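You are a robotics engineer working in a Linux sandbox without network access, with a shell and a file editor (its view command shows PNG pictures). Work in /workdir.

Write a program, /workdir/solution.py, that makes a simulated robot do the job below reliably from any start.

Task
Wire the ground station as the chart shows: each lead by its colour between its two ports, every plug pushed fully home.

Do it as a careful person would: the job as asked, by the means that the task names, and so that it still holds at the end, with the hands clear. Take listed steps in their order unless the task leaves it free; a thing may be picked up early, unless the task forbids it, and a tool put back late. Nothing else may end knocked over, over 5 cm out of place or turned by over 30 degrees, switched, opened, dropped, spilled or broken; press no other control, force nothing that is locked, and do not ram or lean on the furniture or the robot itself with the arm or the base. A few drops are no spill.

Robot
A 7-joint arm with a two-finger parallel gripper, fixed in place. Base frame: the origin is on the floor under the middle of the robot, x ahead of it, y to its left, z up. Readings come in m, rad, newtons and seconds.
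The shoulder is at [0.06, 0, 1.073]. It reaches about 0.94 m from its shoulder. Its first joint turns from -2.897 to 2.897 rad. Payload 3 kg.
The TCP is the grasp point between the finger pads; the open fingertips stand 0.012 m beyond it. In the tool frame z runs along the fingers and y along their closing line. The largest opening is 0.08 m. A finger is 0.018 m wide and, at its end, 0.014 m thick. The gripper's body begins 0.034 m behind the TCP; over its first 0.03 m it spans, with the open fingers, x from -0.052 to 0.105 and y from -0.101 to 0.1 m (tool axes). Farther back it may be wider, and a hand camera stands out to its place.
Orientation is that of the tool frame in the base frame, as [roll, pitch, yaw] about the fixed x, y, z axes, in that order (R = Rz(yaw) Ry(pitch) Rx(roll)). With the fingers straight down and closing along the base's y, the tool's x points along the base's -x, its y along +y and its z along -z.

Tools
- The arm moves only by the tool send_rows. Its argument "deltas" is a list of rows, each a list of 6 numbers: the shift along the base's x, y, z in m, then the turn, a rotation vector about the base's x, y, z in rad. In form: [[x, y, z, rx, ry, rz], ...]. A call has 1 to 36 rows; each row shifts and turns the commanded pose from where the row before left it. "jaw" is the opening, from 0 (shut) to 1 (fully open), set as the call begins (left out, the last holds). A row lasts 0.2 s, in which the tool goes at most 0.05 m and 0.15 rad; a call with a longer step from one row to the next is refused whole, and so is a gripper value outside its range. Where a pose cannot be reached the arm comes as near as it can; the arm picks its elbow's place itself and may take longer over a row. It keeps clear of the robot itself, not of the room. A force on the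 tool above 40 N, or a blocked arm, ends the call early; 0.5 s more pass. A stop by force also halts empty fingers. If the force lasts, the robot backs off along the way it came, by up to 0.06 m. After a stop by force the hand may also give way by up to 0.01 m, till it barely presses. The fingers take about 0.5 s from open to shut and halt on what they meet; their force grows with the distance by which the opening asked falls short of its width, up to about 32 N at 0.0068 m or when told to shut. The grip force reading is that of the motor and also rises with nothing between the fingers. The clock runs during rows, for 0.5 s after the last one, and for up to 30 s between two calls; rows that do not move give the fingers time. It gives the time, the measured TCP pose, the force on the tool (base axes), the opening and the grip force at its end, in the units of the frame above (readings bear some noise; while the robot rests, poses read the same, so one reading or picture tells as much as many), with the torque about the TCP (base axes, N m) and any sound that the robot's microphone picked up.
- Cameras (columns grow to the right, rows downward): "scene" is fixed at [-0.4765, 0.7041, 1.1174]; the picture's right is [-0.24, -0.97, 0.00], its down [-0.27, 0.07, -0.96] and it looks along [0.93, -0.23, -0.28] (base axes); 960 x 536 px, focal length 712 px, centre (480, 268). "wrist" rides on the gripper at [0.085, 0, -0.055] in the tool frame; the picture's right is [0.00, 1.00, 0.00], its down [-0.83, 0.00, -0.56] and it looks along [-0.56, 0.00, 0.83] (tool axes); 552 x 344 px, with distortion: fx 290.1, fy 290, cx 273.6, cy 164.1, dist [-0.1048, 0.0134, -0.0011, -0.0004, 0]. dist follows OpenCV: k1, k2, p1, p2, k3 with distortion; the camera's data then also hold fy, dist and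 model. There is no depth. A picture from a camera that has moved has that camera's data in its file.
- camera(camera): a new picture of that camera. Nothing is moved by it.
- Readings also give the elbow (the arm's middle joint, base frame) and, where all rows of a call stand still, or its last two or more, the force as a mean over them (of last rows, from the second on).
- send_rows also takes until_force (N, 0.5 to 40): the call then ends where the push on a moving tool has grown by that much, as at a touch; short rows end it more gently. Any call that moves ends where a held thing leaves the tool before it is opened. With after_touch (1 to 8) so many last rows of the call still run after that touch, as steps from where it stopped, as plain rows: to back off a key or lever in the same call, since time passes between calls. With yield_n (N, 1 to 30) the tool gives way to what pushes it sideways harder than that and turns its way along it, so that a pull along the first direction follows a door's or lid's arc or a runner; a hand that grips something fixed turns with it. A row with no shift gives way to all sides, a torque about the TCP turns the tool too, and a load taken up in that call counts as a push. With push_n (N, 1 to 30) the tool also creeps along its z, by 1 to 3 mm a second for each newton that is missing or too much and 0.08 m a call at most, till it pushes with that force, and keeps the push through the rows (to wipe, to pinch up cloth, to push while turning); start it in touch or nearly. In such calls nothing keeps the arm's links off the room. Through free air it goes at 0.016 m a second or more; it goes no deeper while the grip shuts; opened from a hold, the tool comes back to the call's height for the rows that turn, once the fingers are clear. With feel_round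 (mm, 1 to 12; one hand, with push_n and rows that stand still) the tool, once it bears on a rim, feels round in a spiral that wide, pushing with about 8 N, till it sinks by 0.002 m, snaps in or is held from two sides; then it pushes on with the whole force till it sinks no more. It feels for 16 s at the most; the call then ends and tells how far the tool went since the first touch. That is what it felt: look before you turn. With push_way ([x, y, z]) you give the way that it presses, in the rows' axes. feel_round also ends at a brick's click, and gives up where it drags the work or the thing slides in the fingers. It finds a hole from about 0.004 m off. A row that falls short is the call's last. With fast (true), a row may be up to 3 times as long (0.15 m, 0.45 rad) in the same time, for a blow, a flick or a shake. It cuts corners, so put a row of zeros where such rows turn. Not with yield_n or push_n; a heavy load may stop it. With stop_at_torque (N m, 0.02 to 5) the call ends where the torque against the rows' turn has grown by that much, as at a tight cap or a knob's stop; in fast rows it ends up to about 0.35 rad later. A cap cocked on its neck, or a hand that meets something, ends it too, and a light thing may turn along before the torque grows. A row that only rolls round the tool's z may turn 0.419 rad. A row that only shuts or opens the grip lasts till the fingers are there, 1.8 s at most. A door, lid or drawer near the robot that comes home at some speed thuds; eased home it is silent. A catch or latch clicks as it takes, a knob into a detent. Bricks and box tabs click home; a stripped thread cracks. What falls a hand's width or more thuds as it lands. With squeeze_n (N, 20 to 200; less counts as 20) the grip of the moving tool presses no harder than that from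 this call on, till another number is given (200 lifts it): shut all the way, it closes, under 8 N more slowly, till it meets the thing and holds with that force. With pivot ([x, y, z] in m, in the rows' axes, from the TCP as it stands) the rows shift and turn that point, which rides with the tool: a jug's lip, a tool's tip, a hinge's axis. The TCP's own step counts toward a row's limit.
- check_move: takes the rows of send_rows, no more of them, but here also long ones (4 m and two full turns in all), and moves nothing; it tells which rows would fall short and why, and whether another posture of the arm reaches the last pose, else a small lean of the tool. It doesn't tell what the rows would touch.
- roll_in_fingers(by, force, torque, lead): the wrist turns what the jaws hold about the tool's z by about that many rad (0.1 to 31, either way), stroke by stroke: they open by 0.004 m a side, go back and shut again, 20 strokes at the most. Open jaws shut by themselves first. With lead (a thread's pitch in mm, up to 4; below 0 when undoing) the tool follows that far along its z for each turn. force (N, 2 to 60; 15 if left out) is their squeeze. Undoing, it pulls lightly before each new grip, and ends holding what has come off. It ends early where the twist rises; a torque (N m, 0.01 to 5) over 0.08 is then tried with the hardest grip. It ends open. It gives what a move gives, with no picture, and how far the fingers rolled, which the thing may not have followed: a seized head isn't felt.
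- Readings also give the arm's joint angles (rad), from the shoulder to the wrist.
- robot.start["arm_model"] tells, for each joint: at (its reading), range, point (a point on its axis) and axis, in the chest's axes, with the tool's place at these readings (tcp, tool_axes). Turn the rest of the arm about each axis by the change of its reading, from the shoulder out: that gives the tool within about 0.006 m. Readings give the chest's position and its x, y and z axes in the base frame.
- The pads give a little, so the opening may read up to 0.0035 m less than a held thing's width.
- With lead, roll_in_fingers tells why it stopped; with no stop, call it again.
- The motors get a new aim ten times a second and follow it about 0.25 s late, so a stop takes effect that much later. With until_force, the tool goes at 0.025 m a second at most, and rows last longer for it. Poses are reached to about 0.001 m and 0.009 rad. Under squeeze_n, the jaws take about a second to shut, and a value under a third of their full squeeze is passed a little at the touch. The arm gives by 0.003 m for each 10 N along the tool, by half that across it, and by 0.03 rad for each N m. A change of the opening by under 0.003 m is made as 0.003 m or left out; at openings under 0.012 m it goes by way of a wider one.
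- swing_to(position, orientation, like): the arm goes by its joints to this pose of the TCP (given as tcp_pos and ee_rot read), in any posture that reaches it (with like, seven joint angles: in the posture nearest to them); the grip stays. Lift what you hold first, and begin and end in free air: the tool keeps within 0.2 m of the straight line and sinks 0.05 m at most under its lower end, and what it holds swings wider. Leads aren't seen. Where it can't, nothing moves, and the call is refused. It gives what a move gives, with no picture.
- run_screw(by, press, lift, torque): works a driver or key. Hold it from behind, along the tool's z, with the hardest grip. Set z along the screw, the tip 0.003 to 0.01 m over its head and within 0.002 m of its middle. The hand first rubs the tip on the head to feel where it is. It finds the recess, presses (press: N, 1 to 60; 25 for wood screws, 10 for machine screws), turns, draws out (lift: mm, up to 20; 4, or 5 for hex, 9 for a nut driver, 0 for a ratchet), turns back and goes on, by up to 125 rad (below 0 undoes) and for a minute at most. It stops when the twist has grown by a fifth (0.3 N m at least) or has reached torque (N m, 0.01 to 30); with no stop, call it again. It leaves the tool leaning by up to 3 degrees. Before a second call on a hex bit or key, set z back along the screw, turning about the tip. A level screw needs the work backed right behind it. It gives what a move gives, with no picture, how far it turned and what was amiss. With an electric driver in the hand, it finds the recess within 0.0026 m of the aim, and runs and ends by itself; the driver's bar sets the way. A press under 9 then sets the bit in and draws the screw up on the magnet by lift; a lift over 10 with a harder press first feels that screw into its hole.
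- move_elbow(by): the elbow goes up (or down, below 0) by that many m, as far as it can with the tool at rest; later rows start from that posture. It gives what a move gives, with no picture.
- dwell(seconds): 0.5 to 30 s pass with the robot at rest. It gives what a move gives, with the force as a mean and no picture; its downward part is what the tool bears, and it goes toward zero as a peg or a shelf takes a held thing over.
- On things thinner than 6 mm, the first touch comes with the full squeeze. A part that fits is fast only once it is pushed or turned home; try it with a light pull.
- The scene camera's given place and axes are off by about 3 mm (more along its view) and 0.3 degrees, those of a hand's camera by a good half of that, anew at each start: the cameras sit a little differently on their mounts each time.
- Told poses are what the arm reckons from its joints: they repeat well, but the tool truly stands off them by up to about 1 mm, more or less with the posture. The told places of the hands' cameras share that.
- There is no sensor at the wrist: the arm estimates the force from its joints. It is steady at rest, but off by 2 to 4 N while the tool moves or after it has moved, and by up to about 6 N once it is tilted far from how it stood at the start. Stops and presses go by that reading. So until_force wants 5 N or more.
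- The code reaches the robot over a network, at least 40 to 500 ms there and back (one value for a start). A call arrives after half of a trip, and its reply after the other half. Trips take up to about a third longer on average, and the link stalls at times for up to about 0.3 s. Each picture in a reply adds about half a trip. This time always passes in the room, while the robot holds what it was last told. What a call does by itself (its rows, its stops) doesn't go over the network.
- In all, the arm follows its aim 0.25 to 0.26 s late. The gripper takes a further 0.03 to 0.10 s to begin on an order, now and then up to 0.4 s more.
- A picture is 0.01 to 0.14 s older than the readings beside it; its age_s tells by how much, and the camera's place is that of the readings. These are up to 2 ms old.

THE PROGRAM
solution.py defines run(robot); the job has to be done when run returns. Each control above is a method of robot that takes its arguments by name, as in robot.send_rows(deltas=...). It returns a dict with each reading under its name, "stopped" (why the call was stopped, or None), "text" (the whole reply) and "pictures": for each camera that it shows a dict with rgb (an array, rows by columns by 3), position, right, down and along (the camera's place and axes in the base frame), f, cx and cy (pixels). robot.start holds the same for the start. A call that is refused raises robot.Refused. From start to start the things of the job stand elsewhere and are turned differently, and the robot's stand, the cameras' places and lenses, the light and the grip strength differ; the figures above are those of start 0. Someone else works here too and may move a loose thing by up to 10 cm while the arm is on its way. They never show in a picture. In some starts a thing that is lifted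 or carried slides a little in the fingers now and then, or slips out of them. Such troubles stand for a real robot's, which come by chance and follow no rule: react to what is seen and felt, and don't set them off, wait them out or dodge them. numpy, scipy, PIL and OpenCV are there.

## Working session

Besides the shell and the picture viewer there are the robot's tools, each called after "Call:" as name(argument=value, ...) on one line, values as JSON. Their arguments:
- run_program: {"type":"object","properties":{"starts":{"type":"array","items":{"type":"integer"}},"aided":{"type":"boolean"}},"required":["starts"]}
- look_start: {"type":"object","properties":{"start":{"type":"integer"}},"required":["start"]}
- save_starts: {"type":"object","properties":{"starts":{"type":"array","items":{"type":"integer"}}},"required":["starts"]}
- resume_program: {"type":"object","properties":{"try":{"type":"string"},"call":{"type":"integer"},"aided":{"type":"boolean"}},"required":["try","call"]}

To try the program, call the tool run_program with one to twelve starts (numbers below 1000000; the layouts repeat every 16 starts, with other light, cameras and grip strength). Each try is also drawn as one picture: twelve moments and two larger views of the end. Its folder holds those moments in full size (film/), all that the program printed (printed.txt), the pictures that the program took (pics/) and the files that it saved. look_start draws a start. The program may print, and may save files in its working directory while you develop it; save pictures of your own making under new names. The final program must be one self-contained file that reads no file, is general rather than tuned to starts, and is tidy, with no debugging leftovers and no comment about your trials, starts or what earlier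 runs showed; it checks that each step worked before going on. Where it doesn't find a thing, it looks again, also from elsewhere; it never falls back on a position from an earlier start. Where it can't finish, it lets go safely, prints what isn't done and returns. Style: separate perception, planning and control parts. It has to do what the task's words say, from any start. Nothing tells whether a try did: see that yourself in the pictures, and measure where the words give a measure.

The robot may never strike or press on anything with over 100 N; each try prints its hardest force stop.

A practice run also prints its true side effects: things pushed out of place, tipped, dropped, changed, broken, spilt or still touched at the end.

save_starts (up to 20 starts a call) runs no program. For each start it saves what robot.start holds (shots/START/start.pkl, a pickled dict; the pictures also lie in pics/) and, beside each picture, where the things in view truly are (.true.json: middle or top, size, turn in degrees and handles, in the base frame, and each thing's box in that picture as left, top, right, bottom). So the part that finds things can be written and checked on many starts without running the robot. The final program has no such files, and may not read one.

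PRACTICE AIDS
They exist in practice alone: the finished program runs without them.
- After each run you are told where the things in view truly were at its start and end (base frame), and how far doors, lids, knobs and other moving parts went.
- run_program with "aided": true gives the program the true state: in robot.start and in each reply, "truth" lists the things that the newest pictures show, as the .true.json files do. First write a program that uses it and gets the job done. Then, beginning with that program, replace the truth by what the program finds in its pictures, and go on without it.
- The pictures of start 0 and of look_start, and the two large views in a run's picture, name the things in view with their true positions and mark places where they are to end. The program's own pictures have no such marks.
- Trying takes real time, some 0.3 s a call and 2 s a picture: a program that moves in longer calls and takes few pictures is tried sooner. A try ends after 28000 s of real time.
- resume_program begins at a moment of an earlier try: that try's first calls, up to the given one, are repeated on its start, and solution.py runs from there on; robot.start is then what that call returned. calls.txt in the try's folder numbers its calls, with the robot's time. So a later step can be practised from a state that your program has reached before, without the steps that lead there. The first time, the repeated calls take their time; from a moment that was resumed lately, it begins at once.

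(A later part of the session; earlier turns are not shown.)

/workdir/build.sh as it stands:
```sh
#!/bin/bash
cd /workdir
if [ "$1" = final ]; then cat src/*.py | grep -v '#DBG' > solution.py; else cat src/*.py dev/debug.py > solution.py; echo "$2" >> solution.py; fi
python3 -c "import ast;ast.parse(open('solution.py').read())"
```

```bash
cd /workdir && cat src/g_job.py
```

```text
# ======================================================================================
# Control: the job
# ======================================================================================

class GiveUp(Exception):
    """The job can't go on; the text says why."""


# Places for the hand: right, out and up from the first port's foot; turn from the row's heading; tilt.
CLEAR_PLACE = (ROW_LENGTH / 2, 0.22, 0.35, 0.0, -0.1)
ROW_VIEWS = ((0.276, 0.2, 0.25, 0.0, 0.35), (0.276, 0.16, 0.3, 0.0, 0.2), (0.25, 0.24, 0.32, 0.0, 0.3))
CALIBRATION_VIEWS = (
    (0.10, 0.11, 0.13, 0.6, 0.3), (0.024, 0.08, 0.09, 0.0, 0.2), (0.12, 0.08, 0.16, -0.5, -0.1),
    (0.182, 0.08, 0.09, 0.0, 0.2), (0.358, 0.08, 0.09, 0.0, 0.2), (0.43, 0.08, 0.16, 0.6, -0.1),
    (0.528, 0.08, 0.09, 0.0, 0.2), (0.42, 0.11, 0.13, -0.45, 0.3))
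CHART_VIEWS = ((0.24, 0.07, 0.42, 0.0, 0.55), (0.2, 0.05, 0.38, 0.0, 0.6), (0.28, 0.12, 0.45, 0.0, 0.55),
               (0.24, 0.09, 0.33, 0.0, 0.7))
SURVEY_VIEWS = tuple((right, 0.185, 0.22, 0.0, -0.3) for right in (-0.09, 0.115, 0.32, 0.525))
SEARCH_VIEWS = ((-0.2, 0.27, 0.24, 0.3, -0.3), (-0.05, 0.14, 0.2, 0.0, -0.35), (0.1, 0.27, 0.24, 0.0, -0.4),
                (0.15, 0.09, 0.18, 0.0, -0.4), (0.33, 0.09, 0.18, 0.0, -0.4), (0.38, 0.27, 0.24, 0.0, -0.4),
                (0.56, 0.14, 0.22, 0.0, -0.35))
SNAG_FORCE = 7
LEAST_GRIP = 0.0105         # a smaller opening shows that no plug is in the fingers
RELEASE_OPENING = 0.04      # wide enough for a plug that its cord turns not to wedge between the fingers
MOST_STEPS = 45


def row_pose(row, right, out, up, yaw, tilt):
    return Pose(row.at(right, out, up), row.yaw + yaw, tilt)


class Job:
    def __init__(self, robot):
        self.arm = Arm(robot)
        self.row = None
        self.station = None
        self.planner = None

    @property
    def room(self):
        return self.planner.room

    def sight(self):
        return Sight(self.arm.look(), self.station, [self.planner.seated_plug(n) for n in self.planner.seated])

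    def height_of(self, pose):
        return pose.position[2] - self.row.origin[2]

    def at_height(self, pose, height):
        return pose.shifted((height - self.height_of(pose)) * UP)

    def rise(self, pose):
        """Takes the empty hand straight up; a cord that catches on a finger is shed by dipping and stepping aside."""
        arm = self.arm
        for aside in (-self.row.ahead, self.row.right, -2 * self.row.right):
            if arm.move(pose, until_force=2 * SNAG_FORCE) or not arm.reading["stopped"]:
                return
            LOG('NOTE shed',round(self.height_of(arm.aim),3))  #DBG
            dipped = self.at_height(arm.aim, max(self.height_of(arm.aim) - 0.04, CARRY_HEIGHT))
            arm.move(dipped, dipped.shifted(0.03 * aside), until_force=SNAG_FORCE)
            pose = self.at_height(arm.aim, self.height_of(pose))
        arm.move(pose)

    def go_over(self, pose, height=0.16, jaw=1):
        """Takes the empty hand to a pose at no less than the height; a posture that bars the way is mended."""
        arm = self.arm
        for attempt in range(2):
            raised = [self.at_height(p, height) for p in (arm.aim, pose) if self.height_of(p) < height]
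            if self.height_of(arm.aim) < height:
                self.rise(raised.pop(0))
            if attempt or arm.elbow_lean > 1.0:
                arm.move(row_pose(self.row, *CLEAR_PLACE))
                arm.swing(row_pose(self.row, *CLEAR_PLACE))
            if arm.move(*raised, pose, step=0.049, jaw=jaw):
                return True
        return False

    def go_to_view(self, place, height=0.16):
        return self.go_over(drawn_within_reach(row_pose(self.row, *place)), height)

    # ----- looking

    def sight_row(self):
        """The row of devices, roughly: from the fixed camera, or else from the hand's as the arm turns about."""
        arm = self.arm
        row = find_row(View.of(arm.robot.start["pictures"]["scene"]))
        for bearing in (0.0, 0.7, 1.4, -0.7, -1.4):
            if row:
                break
            arm.move(Pose(SHOULDER + 0.4 * heading(bearing), bearing, 0.3), jaw=1)
            row = find_row(arm.look())
        if not row:
            raise GiveUp("the devices were not found")
        return row

    def measure_station(self):
        arm, self.row = self.arm, self.sight_row()
        for place in ROW_VIEWS:
            self.go_to_view(place)
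            views = [arm.raw_look()]
            row = find_row(views[0])
            if not row:
                continue
            station = place_devices(views[0], row)
            self.row = station.row
            for close_place in CALIBRATION_VIEWS:
                self.go_to_view(close_place, 0.08)
                views.append(arm.raw_look())
            for reach in (0.012, 0.003):
                station, arm.mount, counts = adjust(views, station, arm.mount, reach)
            LOG('station',(arm.mount*1e3).round(1),round(station.bench_z,4),counts); STATE.update(mount=arm.mount,stands=[(s.origin,s.yaw) for s in station.stands])  #DBG
            if min(counts) >= 2:
                self.station, self.row = station, station.row
                return
        raise GiveUp("the ports could not be measured")

    def read_wiring(self):
        for place in CHART_VIEWS:
            self.go_to_view(place)
            wiring = read_chart(self.arm.look(), self.station)
            LOG('chart',wiring)  #DBG
            if wiring:
                self.planner = Planner(self.station, wiring)
                return
        raise GiveUp("the chart could not be read")

    def survey(self, places):
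        """The bench from these places, and the loose plugs on it; ports seen empty count as free again."""
        planner, sights = self.planner, []
        for place in places[::-1] if self.row.local(self.arm.aim.position)[0] > ROW_LENGTH / 2 else places:
            self.go_to_view(place)
            sights.append(self.sight())
        bench = BenchMap(sights, self.station)
        emptied = {n for n in planner.seated if bench.shows_empty(self.station.ports[n], planner.wiring[n])}
        planner.seated -= emptied
        loose = [plug for colour in COLOURS for plug in bench.find_plugs(colour, len(planner.free_ports(colour)))]
        LOG('== map',len(MAPS),10-len(planner.seated),' '.join(p.colour[0]+SHOW(self.station,p) for p in loose)); MAPS.append(bench); emptied and LOG('NOTE emptied',emptied)  #DBG
        return bench, loose

    def look_closer(self, bench, step):
        """Goes over the step's plug and plans its grasp anew; None if the plug isn't as it seemed."""
        if not self.go_over(step.grasp.pose.shifted(0.07 * UP), jaw=0.6):
            return None
        if step.plug.seat:
            return step
        sight = self.sight()
        plug = fit_lying_plug([sight] + bench.sights_of(step.plug.centre)[:2], step.plug, self.station.bench_z)
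        plug = fit_plug([sight], plug)
        LOG(' closer',SHOW(self.station,plug),((plug.centre-step.plug.centre)*1e3).round(1),VERSUS(plug.colour,plug.centre,plug.axes))  #DBG
        if plug.match < 0.55:
            return None
        port = None if step.port is None else self.station.ports[step.port]
        grasp = plan_grasp(self.room, plug, bench.clutter_round(plug), port, max(step.grasp.cost, GRASP_LIMIT) + 1)
        return grasp and replace(step, plug=plug, grasp=grasp)

    def inspect_seats(self):
        """The plugs that aren't seen to be home, as how far each stands out by its port's number."""
        ports, proud = self.station.ports, {}
        for stand, kind in zip(self.station.stands, DEVICE_TYPES):
            self.go_to_view((kind.middle, 0.045, 0.13, 0.0, -0.35))
            sight = self.sight()
            for number in self.planner.seated:
                if abs(stand.local(ports[number].centre)[0]) < kind.width / 2:
                    by, match = stand_out(sight, self.planner.seated_plug(number))
                    LOG('insp',f'{number}:{by*1e3:.1f}/{match*100:.0f}')  #DBG
                    if by > 0.002 or match < 0.4:
                        proud[number] = np.clip(by, 0, ports[number].pin)
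        return proud

    # ----- handling a plug

    def take(self, grasp):
        """Shuts the fingers at the grasp; says whether they hold a plug alone. If not they are open again."""
        arm, above = self.arm, grasp.pose.shifted(0.035 * UP)
        LOG(' grasp',round(grasp.cost,2),np.round([grasp.pose.yaw-self.station.row.yaw,grasp.pose.tilt,grasp.pose.roll],2),round(self.height_of(grasp.pose),4))  #DBG
        if not (arm.move(above, step=0.012, jaw=grasp.opening / FULL_OPENING) and arm.settle(above, 0.001)):
            return False
        if arm.touch_down(0.035) > 0.005:
            return False
        arm.set_opening(0)
        if LEAST_GRIP < arm.opening < (0.017 if grasp.cost < 1 else 0.0142):
            return True
        arm.set_opening(max(grasp.opening, arm.opening + 0.006))
        return False

    def carry(self, *poses):
        """Moves with a plug in the fingers; stops short and says so if its cord catches or it slips out."""
        arm = self.arm
        for pose in poses:
            free = arm.force
            for attempt in itertools.count():
                arrived = arm.move(pose, until_force=SNAG_FORCE)
                if arm.opening < LEAST_GRIP:
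                    return False
                if arrived:
                    break
                if np.linalg.norm(arm.force - free) > SNAG_FORCE - 1.5 or attempt == 4:
                    return False
            if 0.55 < arm.elbow_lean < np.pi / 2:
                arm.raise_elbow()
            if self.height_of(pose) > 0.2: LOG('  high',(self.row.local(pose.position)*1e3).round(),round(pose.tilt,2)); STATE.get('peek') and arm.robot.camera(camera='scene')  #DBG
        return True

    def in_lane(self, pose):
        """The pose moved to the height and the lane in which plugs are carried."""
        outward = -max(CARRY_LANE - self.row.local(pose.position)[1], 0) * self.row.ahead
        return self.at_height(pose, CARRY_HEIGHT).shifted(outward)

    def lift(self):
        return self.carry(self.arm.aim.shifted(0.012 * UP), self.in_lane(self.arm.aim))

    def put_down(self, bench, step):
        """Lays the held plug in the step's berth, drawing it backward at the last so that it lies straight.

        Next to a loose mate it is first raised, which gathers the cord in from where it trails.
        """
        arm, mate = self.arm, step.mate
        rest = plan_rest(self.room, bench, step, arm.aim.position)
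        route = plan_route(bench, step, rest.position)[1]
        LOG('NOTE rest',(self.station.row.local(rest.position)[:2]*1e3).round(),'HOIST' if route else '')  #DBG
        over = self.at_height(rest, CARRY_HEIGHT).shifted(0.02 * self.row.ahead)
        slack = 0 if route or not mate or mate.seat else TAUT_SPAN - 0.1 - np.linalg.norm(mate.centre - rest.position)
        gather = [self.at_height(over, slack), over] if slack > 2 * CARRY_HEIGHT else []
        if not self.carry(*route, over, *gather, rest.shifted(0.012 * UP)) and arm.opening > LEAST_GRIP:
            self.carry(self.at_height(replace(rest, position=arm.aim.position), self.height_of(rest) + 0.012))
        if arm.opening > LEAST_GRIP:
            arm.touch_down(0.011)
        arm.set_opening(RELEASE_OPENING)

    def bring_before(self, home, port, route):
        """Carries the plug along the route and down to just before the port, from above the cords that bow there."""
        ahead = heading(port.yaw)
        lane = self.at_height(Pose(home.position - 0.1 * ahead, home.yaw, TRAVEL_TILT), APPROACH_HEIGHT)
        ready = home.shifted(-(port.pin + 0.005) * ahead)
        over = self.at_height(ready, APPROACH_HEIGHT - 0.01).shifted(-0.012 * ahead)
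        return (self.carry(*route, lane, over, ready.shifted(0.004 * (UP - ahead)), ready)
                and self.arm.settle(ready, 0.0004, ahead))

    def straighten(self, home, port, force):
        """Pushes on while tipping the hand about the port's mouth, back toward the port's axis.

        A plug that has pitched in the fingers jams in the port, and its pin leads the hand up or down from that axis.
        """
        pose, face = self.arm.pose, Stand(port.centre, port.yaw)
        by = np.clip((pose.position - home.position)[2] / 0.02, -0.06, 0.06)
        if not self.room.admits(replace(home, tilt=pose.tilt + by), GRIP_OPENING, 0.0015):
            by = 0.0
        self.arm.press_turning(face.ahead, force, by * face.right, port.centre)
        LOG('NOTE rock',round(by,3))  #DBG

    def push_home(self, home, port):
        """Pushes the held plug into the port; says whether it snapped home there."""
        arm, ahead = self.arm, heading(port.yaw)

        def gap():
            LOG('  at',(Stand(home.position,port.yaw).local(arm.pose.position)*1e3).round(1),(arm.force@Stand(home.position,port.yaw).axes).round(1),np.round(arm.reading.get('mean force',0),1))  #DBG
            return (home.position - arm.pose.position) @ ahead

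        def snapped():
            return arm.sounds.rfind("snap") > arm.sounds.rfind("pop")

        arm.sounds = ""
        arm.move(arm.aim.shifted((gap() + 0.001) * ahead), until_force=7)
        gap()  #DBG
        arm.press(ahead, 20, rows=8)
        if gap() > port.pin - 0.003 and not snapped():
            arm.relax()
            arm.press(ahead, 20, feel_round=4)
        for force in (24, 30, 30):
            if gap() < port.pin - 0.002 and not snapped():
                self.straighten(home, port, force)
        gap()  #DBG
        arm.relax()
        LOG(' done',snapped(),arm.sounds,round(gap(),4))  #DBG
        return snapped() and gap() < 0.008

    def draw_back(self, port):
        self.arm.move(self.arm.aim.shifted(-(port.pin + 0.01) * heading(port.yaw)), step=0.008)

    def let_go_in(self, port):
        self.arm.set_opening(GRIP_OPENING)
        self.arm.move(self.arm.aim.shifted(0.04 * UP - 0.01 * heading(port.yaw)), step=0.02)

    def plug_in(self, bench, step):
        """Puts the plug just taken in the step's port and lets go; if it won't go in, it is laid down nearby."""
        arm, port = self.arm, self.station.ports[step.port]
        home = seat_pose(self.room, Hold.taken(step.plug, arm.pose), port)
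        route = plan_route(bench, step, port.centre)[1]
        LOG(' hold',HOLD(Hold.taken(step.plug, arm.pose),arm.pose)); route and LOG('NOTE HOIST',(self.row.local(route[2].position)[:2]*1e3).round())  #DBG
        if step.plug.seat:
            self.draw_back(port)
        if self.lift() and home and self.bring_before(home, port, route):
            if self.push_home(home, port):
                self.planner.note_seated(step.port)
                self.let_go_in(port)
                return
            self.draw_back(port)
        LOG(' REFUSED',arm.opening)  #DBG
        if arm.opening > LEAST_GRIP:
            self.carry(self.in_lane(arm.aim))
            self.put_down(bench, replace(step, mate=step.mate and step.mate.seat and step.mate, mate_to=None))

    def carry_out(self, bench, planned):
        """Does one step. Whatever comes of it, the hand is empty afterward."""
        planner = self.planner
        planner.tries[planned.plug.colour] += 1
        step = self.look_closer(bench, planned)
        if not (step and self.take(step.grasp)):
            planner.misses.append(planned.plug.centre)
            LOG(' MISS')  #DBG
        elif step.port is None:
            self.lift()
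            self.put_down(bench, step)
        else:
            planner.seated.discard(step.port)
            self.plug_in(bench, step)

    def press_again(self, number, standing_out):
        """Takes a plug that stands out of its port where it is, and pushes it home."""
        port = self.station.ports[number]
        home = grasp_in_port(self.planner.room_without(number), self.planner.wiring[number], port)
        if home:
            grasp = replace(home, pose=home.pose.shifted(-standing_out * heading(port.yaw)))
            if self.go_over(grasp.pose.shifted(0.06 * UP), jaw=0.4) and self.take(grasp):
                self.push_home(home.pose, port)
                self.let_go_in(port)

    # ----- the whole job

    def find_step(self):
        """The bench and the next step, or None when every port has its plug.

        With no good step in sight it looks again from elsewhere, and only then takes a way round.
        """
        planner = self.planner
        for places in (SURVEY_VIEWS, SEARCH_VIEWS):
            bench, loose = self.survey(places)
            if not planner.open_leads():
                return bench, None
            step = planner.next_step(bench, loose)
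            if step:
                return bench, step
        step = planner.way_round(bench, loose)
        LOG('NOTE way round')  #DBG
        if not step:
            raise GiveUp("no plug that is still loose can be taken")
        return bench, step

    def wire(self):
        presses = Counter()
        for _ in range(MOST_STEPS):
            bench, step = self.find_step()
            if step:
                LOG(' choices',[(step.plug.colour,int(1e3*self.station.row.local(step.plug.centre)[0]),step.port,0,round(float(step.grasp.cost),1))])  #DBG
                self.carry_out(bench, step)
                continue
            proud = self.inspect_seats()
            if not proud:
                return
            if all(presses[number] >= 2 for number in proud):
                raise GiveUp("pressing again did not help at " + ", ".join(self.station.ports[n].name for n in proud))
            presses.update(list(proud))
            for number, by in proud.items():
                self.press_again(number, by)
        raise GiveUp("too many steps came to nothing")

    def withdraw(self):
        """Lets go of anything still held, low over the bench, and takes the hand clear."""
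        arm = self.arm
        if self.row:
            if arm.reading["grasp_force"] > 5 and LEAST_GRIP < arm.opening < GRIP_OPENING - 0.003:
                arm.touch_down(self.height_of(arm.aim) - FINGER_TIP - 0.003)
                arm.set_opening(RELEASE_OPENING)
            self.go_to_view(CLEAR_PLACE)

    def undone(self):
        if not self.planner:
            return "no lead is plugged in"
        missing = [f"no {self.planner.wiring[number]} plug in {port.name}"
                   for number, port in enumerate(self.station.ports) if number not in self.planner.seated]
        return "; ".join(missing) or "not every plug is seen to be fully home"


def run(robot):
    job = Job(robot)
    STATE['job'] = job  #DBG
    try:
        job.measure_station()
        job.read_wiring()
        job.wire()
        print("All five leads are wired as the chart shows.")
    except (GiveUp, robot.Refused) as trouble:
        print(f"Not finished, as {trouble}: {job.undone()}.")
    with contextlib.suppress(robot.Refused):
        job.withdraw()
```

```bash
cd /workdir && cp -r src old/src_027 && ./build.sh final && awk 'length>120{print FILENAME": "FNR}' solution.py; grep -nE 'LOG|STATE|DBG|truth|TRUTH|PICS|MAPS|open\(' solution.py; python3 -m pyflakes solution.py 2>&1 | head; wc solution.py; python3 - <<'E'
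import re,ast
s=open('/workdir/solution.py').read()
t=ast.parse(s)
names=set()
for n in ast.walk(t):
    if isinstance(n,(ast.FunctionDef,ast.ClassDef)): names.add(n.name)
for n in t.body:
    if isinstance(n,ast.Assign):
        for x in ast.walk(n.targets[0]):
            if isinstance(x,ast.Name): names.add(x.id)
print([n for n in names if len(re.findall(r'\b'+n+r'\b',s))<2])
E
ls; ls tries 2>/dev/null | tail -5; cat dev/odd.sh
```

```text
python3.13: No module named pyflakes
 1684  9441 81624 solution.py
[]
build.sh
dev
old
pics
runs
shots
solution.py
src
start0
#!/bin/bash
cd /workdir
dev/brief.sh $(cd runs; ls -d $1*) | sed 's/ NOTE swing \[[^]]*\] None//g' | grep -v "p20\* OK g-\?[0-9.]*$" | grep -v "None c[0-9.]* NOTE rest \[[^]]*\] *\(HOIST\)\? *$" | grep -v '^$' | cut -c1-200
```

Call:
run_program(starts=[224,225,226,227,228,229,230,231])

```text
start 224: the program ran to its end; ended at 826 s after 422 calls; force stops 0; side effects: none; picture: runs/028_start224/film.png
truly, at the start (base frame, m): red lead middle [0.127, 0.741, 0.743]; red plug middle [0.238, 0.794, 0.746], turned -78.0 degrees; red plug middle [0.25, 0.736, 0.746], turned -78.0 degrees; white lead middle [0.247, 0.607, 0.743]; white plug middle [0.339, 0.693, 0.746], turned -61.0 degrees; white plug middle [0.368, 0.64, 0.746], turned -61.0 degrees; green lead middle [0.322, 0.484, 0.743]; green plug middle [0.412, 0.568, 0.746], turned -61.0 degrees; green plug middle [0.441, 0.516, 0.746], turned -61.0 degrees; yellow lead middle [0.313, 0.341, 0.741]; yellow plug middle [0.37, 0.452, 0.746], turned -41.0 degrees; yellow plug middle [0.415, 0.413, 0.746], turned -41.0 degrees; blue lead middle [0.53, 0.271, 0.743]; blue plug middle [0.614, 0.362, 0.746], turned -57.0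 degrees; blue plug middle [0.646, 0.311, 0.746], turned -57.0 degrees
truly, at the end (base frame, m): red lead middle [0.499, 0.466, 0.767]; red plug middle [0.658, 0.432, 0.776], turned -45.0 degrees; red plug middle [0.463, 0.627, 0.775], turned -45.0 degrees; white lead middle [0.561, 0.367, 0.756]; white plug middle [0.589, 0.504, 0.776], turned -45.0 degrees; white plug middle [0.694, 0.399, 0.776], turned -45.0 degrees; green lead middle [0.268, 0.66, 0.756]; green plug middle [0.302, 0.788, 0.776], turned -45.0 degrees; green plug middle [0.398, 0.692, 0.776], turned -45.0 degrees; yellow lead middle [0.385, 0.587, 0.759]; yellow plug middle [0.337, 0.756, 0.776], turned -45.0 degrees; yellow plug middle [0.556, 0.537, 0.776], turned -45.0 degrees; blue lead middle [0.399, 0.528, 0.756]; blue plug middle [0.43, 0.66, 0.776], turned -45.0 degrees; blue plug middle [0.522, 0.567, 0.775], turned -45.0 degrees
All five leads are wired as the chart shows.

start 225: the program ran to its end; ended at 1016 s after 447 calls; force stops 0; side effects: none; picture: runs/028_start225/film.png
truly, at the start (base frame, m): red lead middle [0.153, 0.617, 0.743]; red plug middle [0.259, 0.681, 0.746], turned -73.0 degrees; red plug middle [0.276, 0.623, 0.746], turned -73.0 degrees; white lead middle [0.25, 0.504, 0.743]; white plug middle [0.359, 0.568, 0.746], turned -73.0 degrees; white plug middle [0.376, 0.511, 0.746], turned -73.0 degrees; green lead middle [0.358, 0.406, 0.743]; green plug middle [0.435, 0.503, 0.746], turned -52.0 degrees; green plug middle [0.471, 0.455, 0.746], turned -52.0 degrees; yellow lead middle [0.438, 0.269, 0.744]; yellow plug middle [0.466, 0.39, 0.746], turned -31.0 degrees; yellow plug middle [0.519, 0.366, 0.746], turned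 -29.0 degrees; blue lead middle [0.47, 0.233, 0.744]; blue plug middle [0.584, 0.285, 0.746], turned -78.0 degrees; blue plug middle [0.589, 0.23, 0.746], turned -74.0 degrees
truly, at the end (base frame, m): red lead middle [0.498, 0.399, 0.775]; red plug middle [0.658, 0.361, 0.776], turned -45.0 degrees; red plug middle [0.463, 0.556, 0.776], turned -45.0 degrees; white lead middle [0.563, 0.307, 0.767]; white plug middle [0.694, 0.329, 0.776], turned -45.0 degrees; white plug middle [0.589, 0.433, 0.776], turned -101.0 degrees; green lead middle [0.269, 0.588, 0.755]; green plug middle [0.302, 0.718, 0.776], turned -45.0 degrees; green plug middle [0.398, 0.621, 0.776], turned -45.0 degrees; yellow lead middle [0.404, 0.51, 0.766]; yellow plug middle [0.337, 0.685, 0.776], turned -44.0 degrees; yellow plug middle [0.556, 0.466, 0.776], turned -45.0 degrees; blue lead middle [0.391, 0.468, 0.76]; blue plug middle [0.43, 0.589, 0.776], turned -45.0 degrees; blue plug middle [0.522, 0.497, 0.776], turned -45.0 degrees
All five leads are wired as the chart shows.

start 226: the program ran to its end; ended at 946 s after 402 calls; force stops 0; side effects: none; picture: runs/028_start226/film.png
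truly, at the start (base frame, m): red lead middle [0.0, 0.548, 0.744]; red plug middle [0.085, 0.64, 0.746], turned -56.0 degrees; red plug middle [0.115, 0.587, 0.747], turned -56.0 degrees; white lead middle [0.107, 0.541, 0.743]; white plug middle [0.213, 0.608, 0.746], turned -72.0 degrees; white plug middle [0.233, 0.551, 0.746], turned -72.0 degrees; green lead middle [0.226, 0.358, 0.743]; green plug middle [0.249, 0.479, 0.746], turned -25.0 degrees; green plug middle [0.303, 0.454, 0.746], turned -25.0 degrees; yellow lead middle [0.301, 0.316, 0.743]; yellow plug middle [0.347, 0.433, 0.746], turned -35.0 degrees; yellow plug middle [0.396, 0.398, 0.746], turned -35.0 degrees; blue lead middle [0.405, 0.199, 0.743]; blue plug middle [0.495, 0.284, 0.746], turned -61.0 degrees; blue plug middle [0.524, 0.231, 0.746], turned -61.0 degrees
truly, at the end (base frame, m): red lead middle [0.354, 0.397, 0.765]; red plug middle [0.516, 0.361, 0.775], turned -45.0 degrees; red plug middle [0.322, 0.556, 0.776], turned 150.0 degrees; white lead middle [0.42, 0.297, 0.757]; white plug middle [0.448, 0.433, 0.776], turned -45.0 degrees; white plug middle [0.552, 0.329, 0.776], turned -45.0 degrees; green lead middle [0.126, 0.59, 0.756]; green plug middle [0.16, 0.718, 0.776], turned -45.0 degrees; green plug middle [0.256, 0.621, 0.776], turned -45.0 degrees; yellow lead middle [0.244, 0.516, 0.759]; yellow plug middle [0.196, 0.685, 0.776], turned -45.0 degrees; yellow plug middle [0.415, 0.466, 0.776], turned -45.0 degrees; blue lead middle [0.254, 0.462, 0.755]; blue plug middle [0.289, 0.589, 0.776], turned -45.0 degrees; blue plug middle [0.381, 0.497, 0.776], turned -45.0 degrees
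All five leads are wired as the chart shows.

start 227: the program ran to its end; ended at 847 s after 412 calls; force stops 0; side effects: none; picture: runs/028_start227/film.png
truly, at the start (base frame, m): red lead middle [0.239, 0.616, 0.743]; red plug middle [0.333, 0.696, 0.746], turned -64.0 degrees; red plug middle [0.359, 0.643, 0.746], turned -64.0 degrees; white lead middle [0.394, 0.389, 0.743]; white plug middle [0.428, 0.511, 0.746], turned -28.0 degrees; white plug middle [0.477, 0.48, 0.746], turned -31.0 degrees; green lead middle [0.477, 0.352, 0.744]; green plug middle [0.555, 0.448, 0.746], turned -51.0 degrees; green plug middle [0.59, 0.402, 0.746], turned -56.0 degrees; yellow lead middle [0.542, 0.321, 0.743]; yellow plug middle [0.646, 0.39, 0.746], turned -71.0 degrees; yellow plug middle [0.666, 0.333, 0.746], turned -70.0 degrees; blue lead middle [0.542, 0.156, 0.743]; blue plug middle [0.633, 0.239, 0.746], turned -62.0 degrees; blue plug middle [0.662, 0.187, 0.746], turned -62.0 degrees
truly, at the end (base frame, m): red lead middle [0.606, 0.363, 0.767]; red plug middle [0.764, 0.326, 0.776], turned -45.0 degrees; red plug middle [0.569, 0.521, 0.776], turned -45.0 degrees; white lead middle [0.669, 0.272, 0.767]; white plug middle [0.8, 0.293, 0.776], turned -45.0 degrees; white plug middle [0.695, 0.398, 0.776], turned -3.0 degrees; green lead middle [0.373, 0.555, 0.755]; green plug middle [0.408, 0.682, 0.776], turned -45.0 degrees; green plug middle [0.504, 0.586, 0.776], turned -45.0 degrees; yellow lead middle [0.492, 0.481, 0.758]; yellow plug middle [0.443, 0.65, 0.776], turned -45.0 degrees; yellow plug middle [0.663, 0.431, 0.776], turned -45.0 degrees; blue lead middle [0.503, 0.424, 0.757]; blue plug middle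 [0.537, 0.553, 0.776], turned -45.0 degrees; blue plug middle [0.628, 0.462, 0.776], turned -45.0 degrees
All five leads are wired as the chart shows.

start 228: the program ran to its end; ended at 830 s after 403 calls; force stops 0; side effects: none; picture: runs/028_start228/film.png
truly, at the start (base frame, m): red lead middle [0.033, 0.517, 0.743]; red plug middle [0.063, 0.636, 0.746], turned -29.0 degrees; red plug middle [0.116, 0.607, 0.746], turned -29.0 degrees; white lead middle [0.137, 0.433, 0.744]; white plug middle [0.165, 0.555, 0.746], turned -24.0 degrees; white plug middle [0.219, 0.529, 0.746], turned -30.0 degrees; green lead middle [0.182, 0.392, 0.743]; green plug middle [0.245, 0.497, 0.746], turned -41.0 degrees; green plug middle [0.287, 0.456, 0.746], turned -45.0 degrees; yellow lead middle [0.309, 0.31, 0.743]; yellow plug middle [0.356, 0.427, 0.746], turned -36.0 degrees; yellow plug middle [0.404, 0.392, 0.746], turned -36.0 degrees; blue lead middle [0.345, 0.173, 0.743]; blue plug middle [0.389, 0.287, 0.746], turned -35.0 degrees; blue plug middle [0.438, 0.253, 0.746], turned -35.0 degrees
truly, at the end (base frame, m): red lead middle [0.351, 0.393, 0.759]; red plug middle [0.322, 0.556, 0.776], turned -45.0 degrees; red plug middle [0.517, 0.361, 0.776], turned -45.0 degrees; white lead middle [0.422, 0.308, 0.767]; white plug middle [0.552, 0.329, 0.776], turned -45.0 degrees; white plug middle [0.448, 0.433, 0.776], turned 131.0 degrees; green lead middle [0.126, 0.59, 0.756]; green plug middle [0.16, 0.718, 0.776], turned -45.0 degrees; green plug middle [0.256, 0.621, 0.776], turned -45.0 degrees; yellow lead middle [0.244, 0.516, 0.759]; yellow plug middle [0.196, 0.685, 0.776], turned -45.0 degrees; yellow plug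 middle [0.415, 0.466, 0.776], turned -46.0 degrees; blue lead middle [0.253, 0.462, 0.756]; blue plug middle [0.289, 0.589, 0.776], turned -45.0 degrees; blue plug middle [0.381, 0.497, 0.776], turned -45.0 degrees
All five leads are wired as the chart shows.

start 229: the program ran to its end; ended at 876 s after 421 calls; force stops 0; side effects: none; picture: runs/028_start229/film.png
truly, at the start (base frame, m): red lead middle [0.211, 0.582, 0.743]; red plug middle [0.279, 0.686, 0.746], turned -47.0 degrees; red plug middle [0.319, 0.641, 0.746], turned -47.0 degrees; white lead middle [0.222, 0.477, 0.743]; white plug middle [0.336, 0.531, 0.746], turned -79.0 degrees; white plug middle [0.348, 0.472, 0.746], turned -79.0 degrees; green lead middle [0.366, 0.386, 0.744]; green plug middle [0.406, 0.506, 0.746], turned -31.0 degrees; green plug middle [0.457, 0.466, 0.747], turned -37.0 degrees; yellow lead middle [0.407, 0.371, 0.743]; yellow plug middle [0.505, 0.45, 0.746], turned -65.0 degrees; yellow plug middle [0.528, 0.395, 0.746], turned -60.0 degrees; blue lead middle [0.554, 0.143, 0.743]; blue plug middle [0.559, 0.266, 0.746], turned -16.0 degrees; blue plug middle [0.617, 0.249, 0.746], turned -16.0 degrees
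truly, at the end (base frame, m): red lead middle [0.499, 0.397, 0.767]; red plug middle [0.658, 0.361, 0.776], turned -45.0 degrees; red plug middle [0.463, 0.556, 0.776], turned -45.0 degrees; white lead middle [0.563, 0.307, 0.767]; white plug middle [0.694, 0.329, 0.776], turned -45.0 degrees; white plug middle [0.589, 0.433, 0.776], turned 173.0 degrees; green lead middle [0.267, 0.591, 0.755]; green plug middle [0.302, 0.718, 0.776], turned -45.0 degrees; green plug middle [0.398, 0.621, 0.776], turned -45.0 degrees; yellow lead middle [0.386, 0.516, 0.759]; yellow plug middle [0.337, 0.685, 0.776], turned -45.0 degrees; yellow plug middle [0.556, 0.466, 0.776], turned -45.0 degrees; blue lead middle [0.397, 0.459, 0.757]; blue plug middle [0.43, 0.589, 0.776], turned -45.0 degrees; blue plug middle [0.522, 0.497, 0.776], turned -45.0 degrees
All five leads are wired as the chart shows.

start 230: the program ran to its end; ended at 1022 s after 446 calls; force stops 0; side effects: none; picture: runs/028_start230/film.png
truly, at the start (base frame, m): red lead middle [0.112, 0.673, 0.743]; red plug middle [0.214, 0.743, 0.746], turned -70.0 degrees; red plug middle [0.234, 0.687, 0.746], turned -70.0 degrees; white lead middle [0.275, 0.522, 0.743]; white plug middle [0.291, 0.64, 0.746], turned -28.0 degrees; white plug middle [0.352, 0.628, 0.746], turned -25.0 degrees; green lead middle [0.265, 0.485, 0.745]; green plug middle [0.375, 0.542, 0.747], turned -79.0 degrees; green plug middle [0.389, 0.481, 0.746], turned -72.0 degrees; yellow lead middle [0.321, 0.295, 0.742]; yellow plug middle [0.338, 0.421, 0.746], turned -22.0 degrees; yellow plug middle [0.393, 0.396, 0.747], turned -19.0 degrees; blue lead middle [0.422, 0.364, 0.757]; blue plug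 middle [0.523, 0.424, 0.746], turned -84.0 degrees; blue plug middle [0.543, 0.372, 0.746], turned 2.0 degrees
truly, at the end (base frame, m): red lead middle [0.434, 0.462, 0.763]; red plug middle [0.587, 0.432, 0.776], turned -45.0 degrees; red plug middle [0.392, 0.627, 0.776], turned -45.0 degrees; white lead middle [0.493, 0.378, 0.767]; white plug middle [0.623, 0.399, 0.776], turned -45.0 degrees; white plug middle [0.518, 0.504, 0.776], turned -64.0 degrees; green lead middle [0.205, 0.672, 0.756]; green plug middle [0.327, 0.692, 0.775], turned -45.0 degrees; green plug middle [0.231, 0.788, 0.776], turned -45.0 degrees; yellow lead middle [0.315, 0.587, 0.757]; yellow plug middle [0.267, 0.756, 0.776], turned -45.0 degrees; yellow plug middle [0.486, 0.537, 0.776], turned -45.0 degrees; blue lead middle [0.326, 0.53, 0.758]; blue plug middle [0.36, 0.659, 0.776], turned 18.0 degrees; blue plug middle [0.451, 0.567, 0.775], turned -45.0 degrees
All five leads are wired as the chart shows.

start 231: the program ran to its end; ended at 1028 s after 470 calls; force stops 0; side effects: none; picture: runs/028_start231/film.png
truly, at the start (base frame, m): red lead middle [0.13, 0.524, 0.743]; red plug middle [0.224, 0.604, 0.746], turned -64.0 degrees; red plug middle [0.25, 0.55, 0.746], turned -64.0 degrees; white lead middle [0.259, 0.413, 0.743]; white plug middle [0.295, 0.533, 0.746], turned -31.0 degrees; white plug middle [0.346, 0.503, 0.746], turned -31.0 degrees; green lead middle [0.367, 0.372, 0.743]; green plug middle [0.437, 0.474, 0.746], turned -49.0 degrees; green plug middle [0.476, 0.429, 0.746], turned -49.0 degrees; yellow lead middle [0.462, 0.219, 0.744]; yellow plug middle [0.459, 0.343, 0.746], turned -12.0 degrees; yellow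 plug middle [0.517, 0.333, 0.746], turned -14.0 degrees; blue lead middle [0.514, 0.189, 0.744]; blue plug middle [0.613, 0.277, 0.746], turned -57.0 degrees; blue plug middle [0.624, 0.213, 0.746], turned -57.0 degrees
truly, at the end (base frame, m): red lead middle [0.461, 0.361, 0.763]; red plug middle [0.623, 0.326, 0.776], turned -45.0 degrees; red plug middle [0.428, 0.521, 0.776], turned 175.0 degrees; white lead middle [0.527, 0.272, 0.767]; white plug middle [0.658, 0.293, 0.776], turned -45.0 degrees; white plug middle [0.554, 0.398, 0.776], turned 132.0 degrees; green lead middle [0.234, 0.552, 0.756]; green plug middle [0.266, 0.682, 0.776], turned -45.0 degrees; green plug middle [0.363, 0.586, 0.776], turned -45.0 degrees; yellow lead middle [0.362, 0.493, 0.762]; yellow plug middle [0.521, 0.431, 0.776], turned -45.0 degrees; yellow plug middle [0.302, 0.65, 0.776], turned -45.0 degrees; blue lead middle [0.368, 0.432, 0.769]; blue plug middle [0.487, 0.462, 0.776], turned 61.0 degrees; blue plug middle [0.395, 0.553, 0.776], turned -45.0 degrees
All five leads are wired as the chart shows.
```

View /workdir/runs/028_start231/film.png

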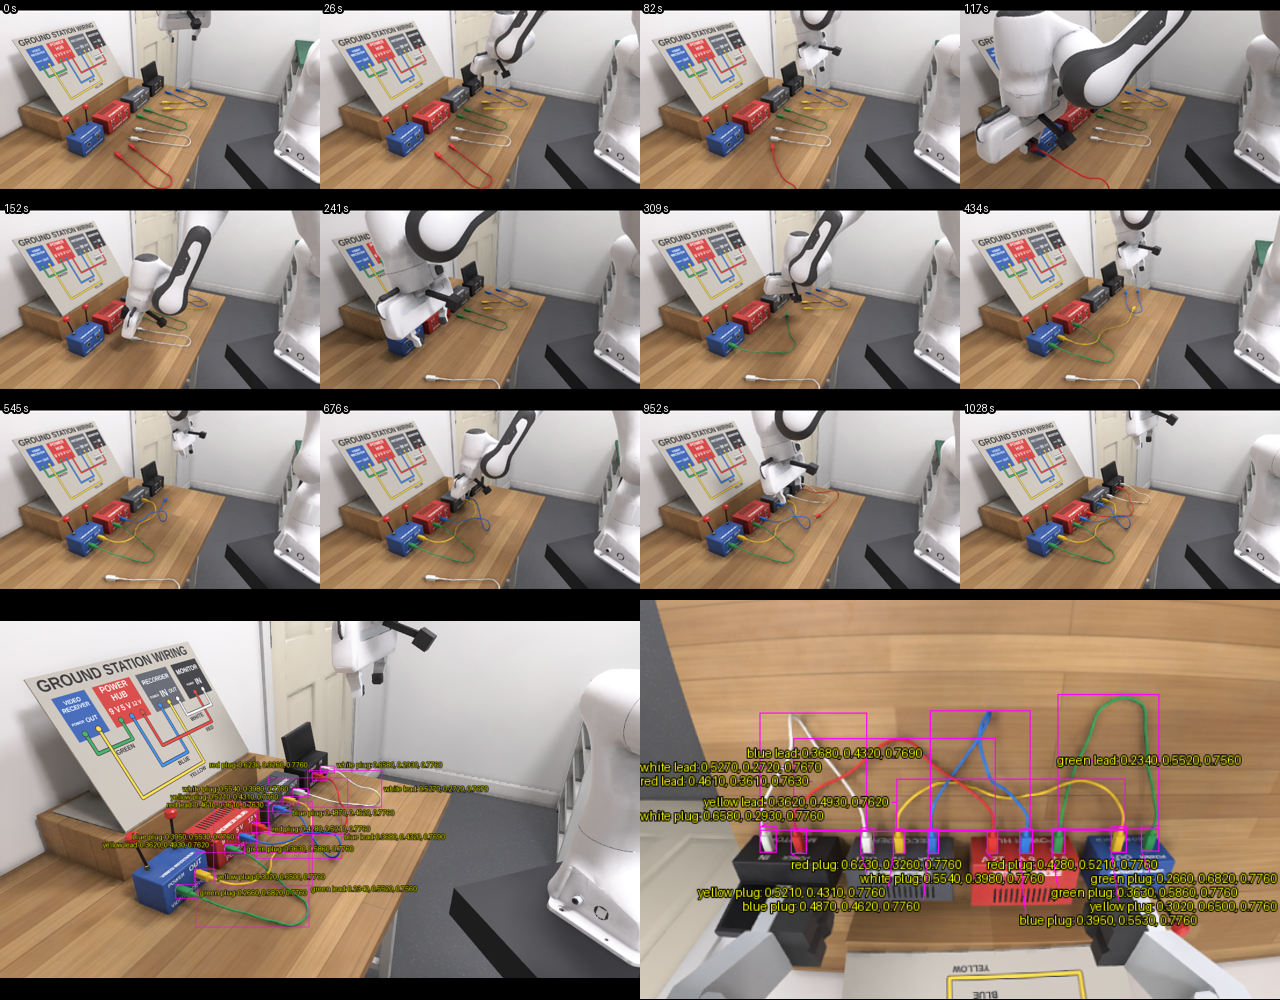

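```bash
cd /workdir; ls runs/028_start231 runs/028_start231/film; ls runs/028_start231/pics | tail -12; cat dev/mont.py
```

```text
runs/028_start231:
calls.txt
film
film.png
pics
printed.txt
solution.py

runs/028_start231/film:
00_0s.png
01_26s.png
02_82s.png
03_117s.png
04_152s.png
05_241s.png
06_309s.png
07_434s.png
08_545s.png
09_676s.png
10_952s.png
11_1028s.png
504_wrist.json
504_wrist.png
506_wrist.json
506_wrist.png
508_wrist.json
508_wrist.png
511_wrist.json
511_wrist.png
514_wrist.json
514_wrist.png
517_wrist.json
517_wrist.png
import sys,glob
from PIL import Image, ImageDraw
def mont(files,out,cols=3,scale=1.0,rot=True,crop=None):
    ims=[]
    for f in files:
        im=Image.open(f).convert('RGB') if isinstance(f,str) else Image.fromarray(f)
        if rot and im.size==(552,344): im=im.rotate(180)
        if crop: im=im.crop(crop)
        im=im.resize((int(im.width*scale),int(im.height*scale)),Image.LANCZOS)
        if isinstance(f,str): ImageDraw.Draw(im).text((3,3),f.split('/')[-1],fill=(255,0,255))
        ims.append(im)
    w=max(i.width for i in ims);h=max(i.height for i in ims)
    M=Image.new('RGB',(w*cols,h*((len(ims)+cols-1)//cols)))
    for k,i in enumerate(ims): M.paste(i,((k%cols)*w,(k//cols)*h))
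    M.save(out)
if __name__=='__main__':
    mont(sys.argv[4:],sys.argv[1],int(sys.argv[2]),float(sys.argv[3]))
```

```bash
cd /workdir && cat > dev/closeups.py <<'E'
import sys,glob
from PIL import Image, ImageDraw
runs=sorted(glob.glob(f'/workdir/runs/{sys.argv[1]}_start*'))
W,H=330,170
M=Image.new('RGB',(W*4,H*len(runs)))
for r,run in enumerate(runs):
    for c,f in enumerate(sorted(glob.glob(run+'/pics/*_wrist.png'),key=lambda s:int(s.split('/')[-1].split('_')[0]))[-4:]):
        im=Image.open(f).convert('RGB').rotate(180).crop((111,70,441,240))
        if c==0: ImageDraw.Draw(im).text((3,3),run.split('/')[-1],fill=(255,0,255))
        M.paste(im,(c*W,r*H))
M.save('/tmp/m.png')
E
python3 dev/closeups.py 028
```

```text
(no output)
```

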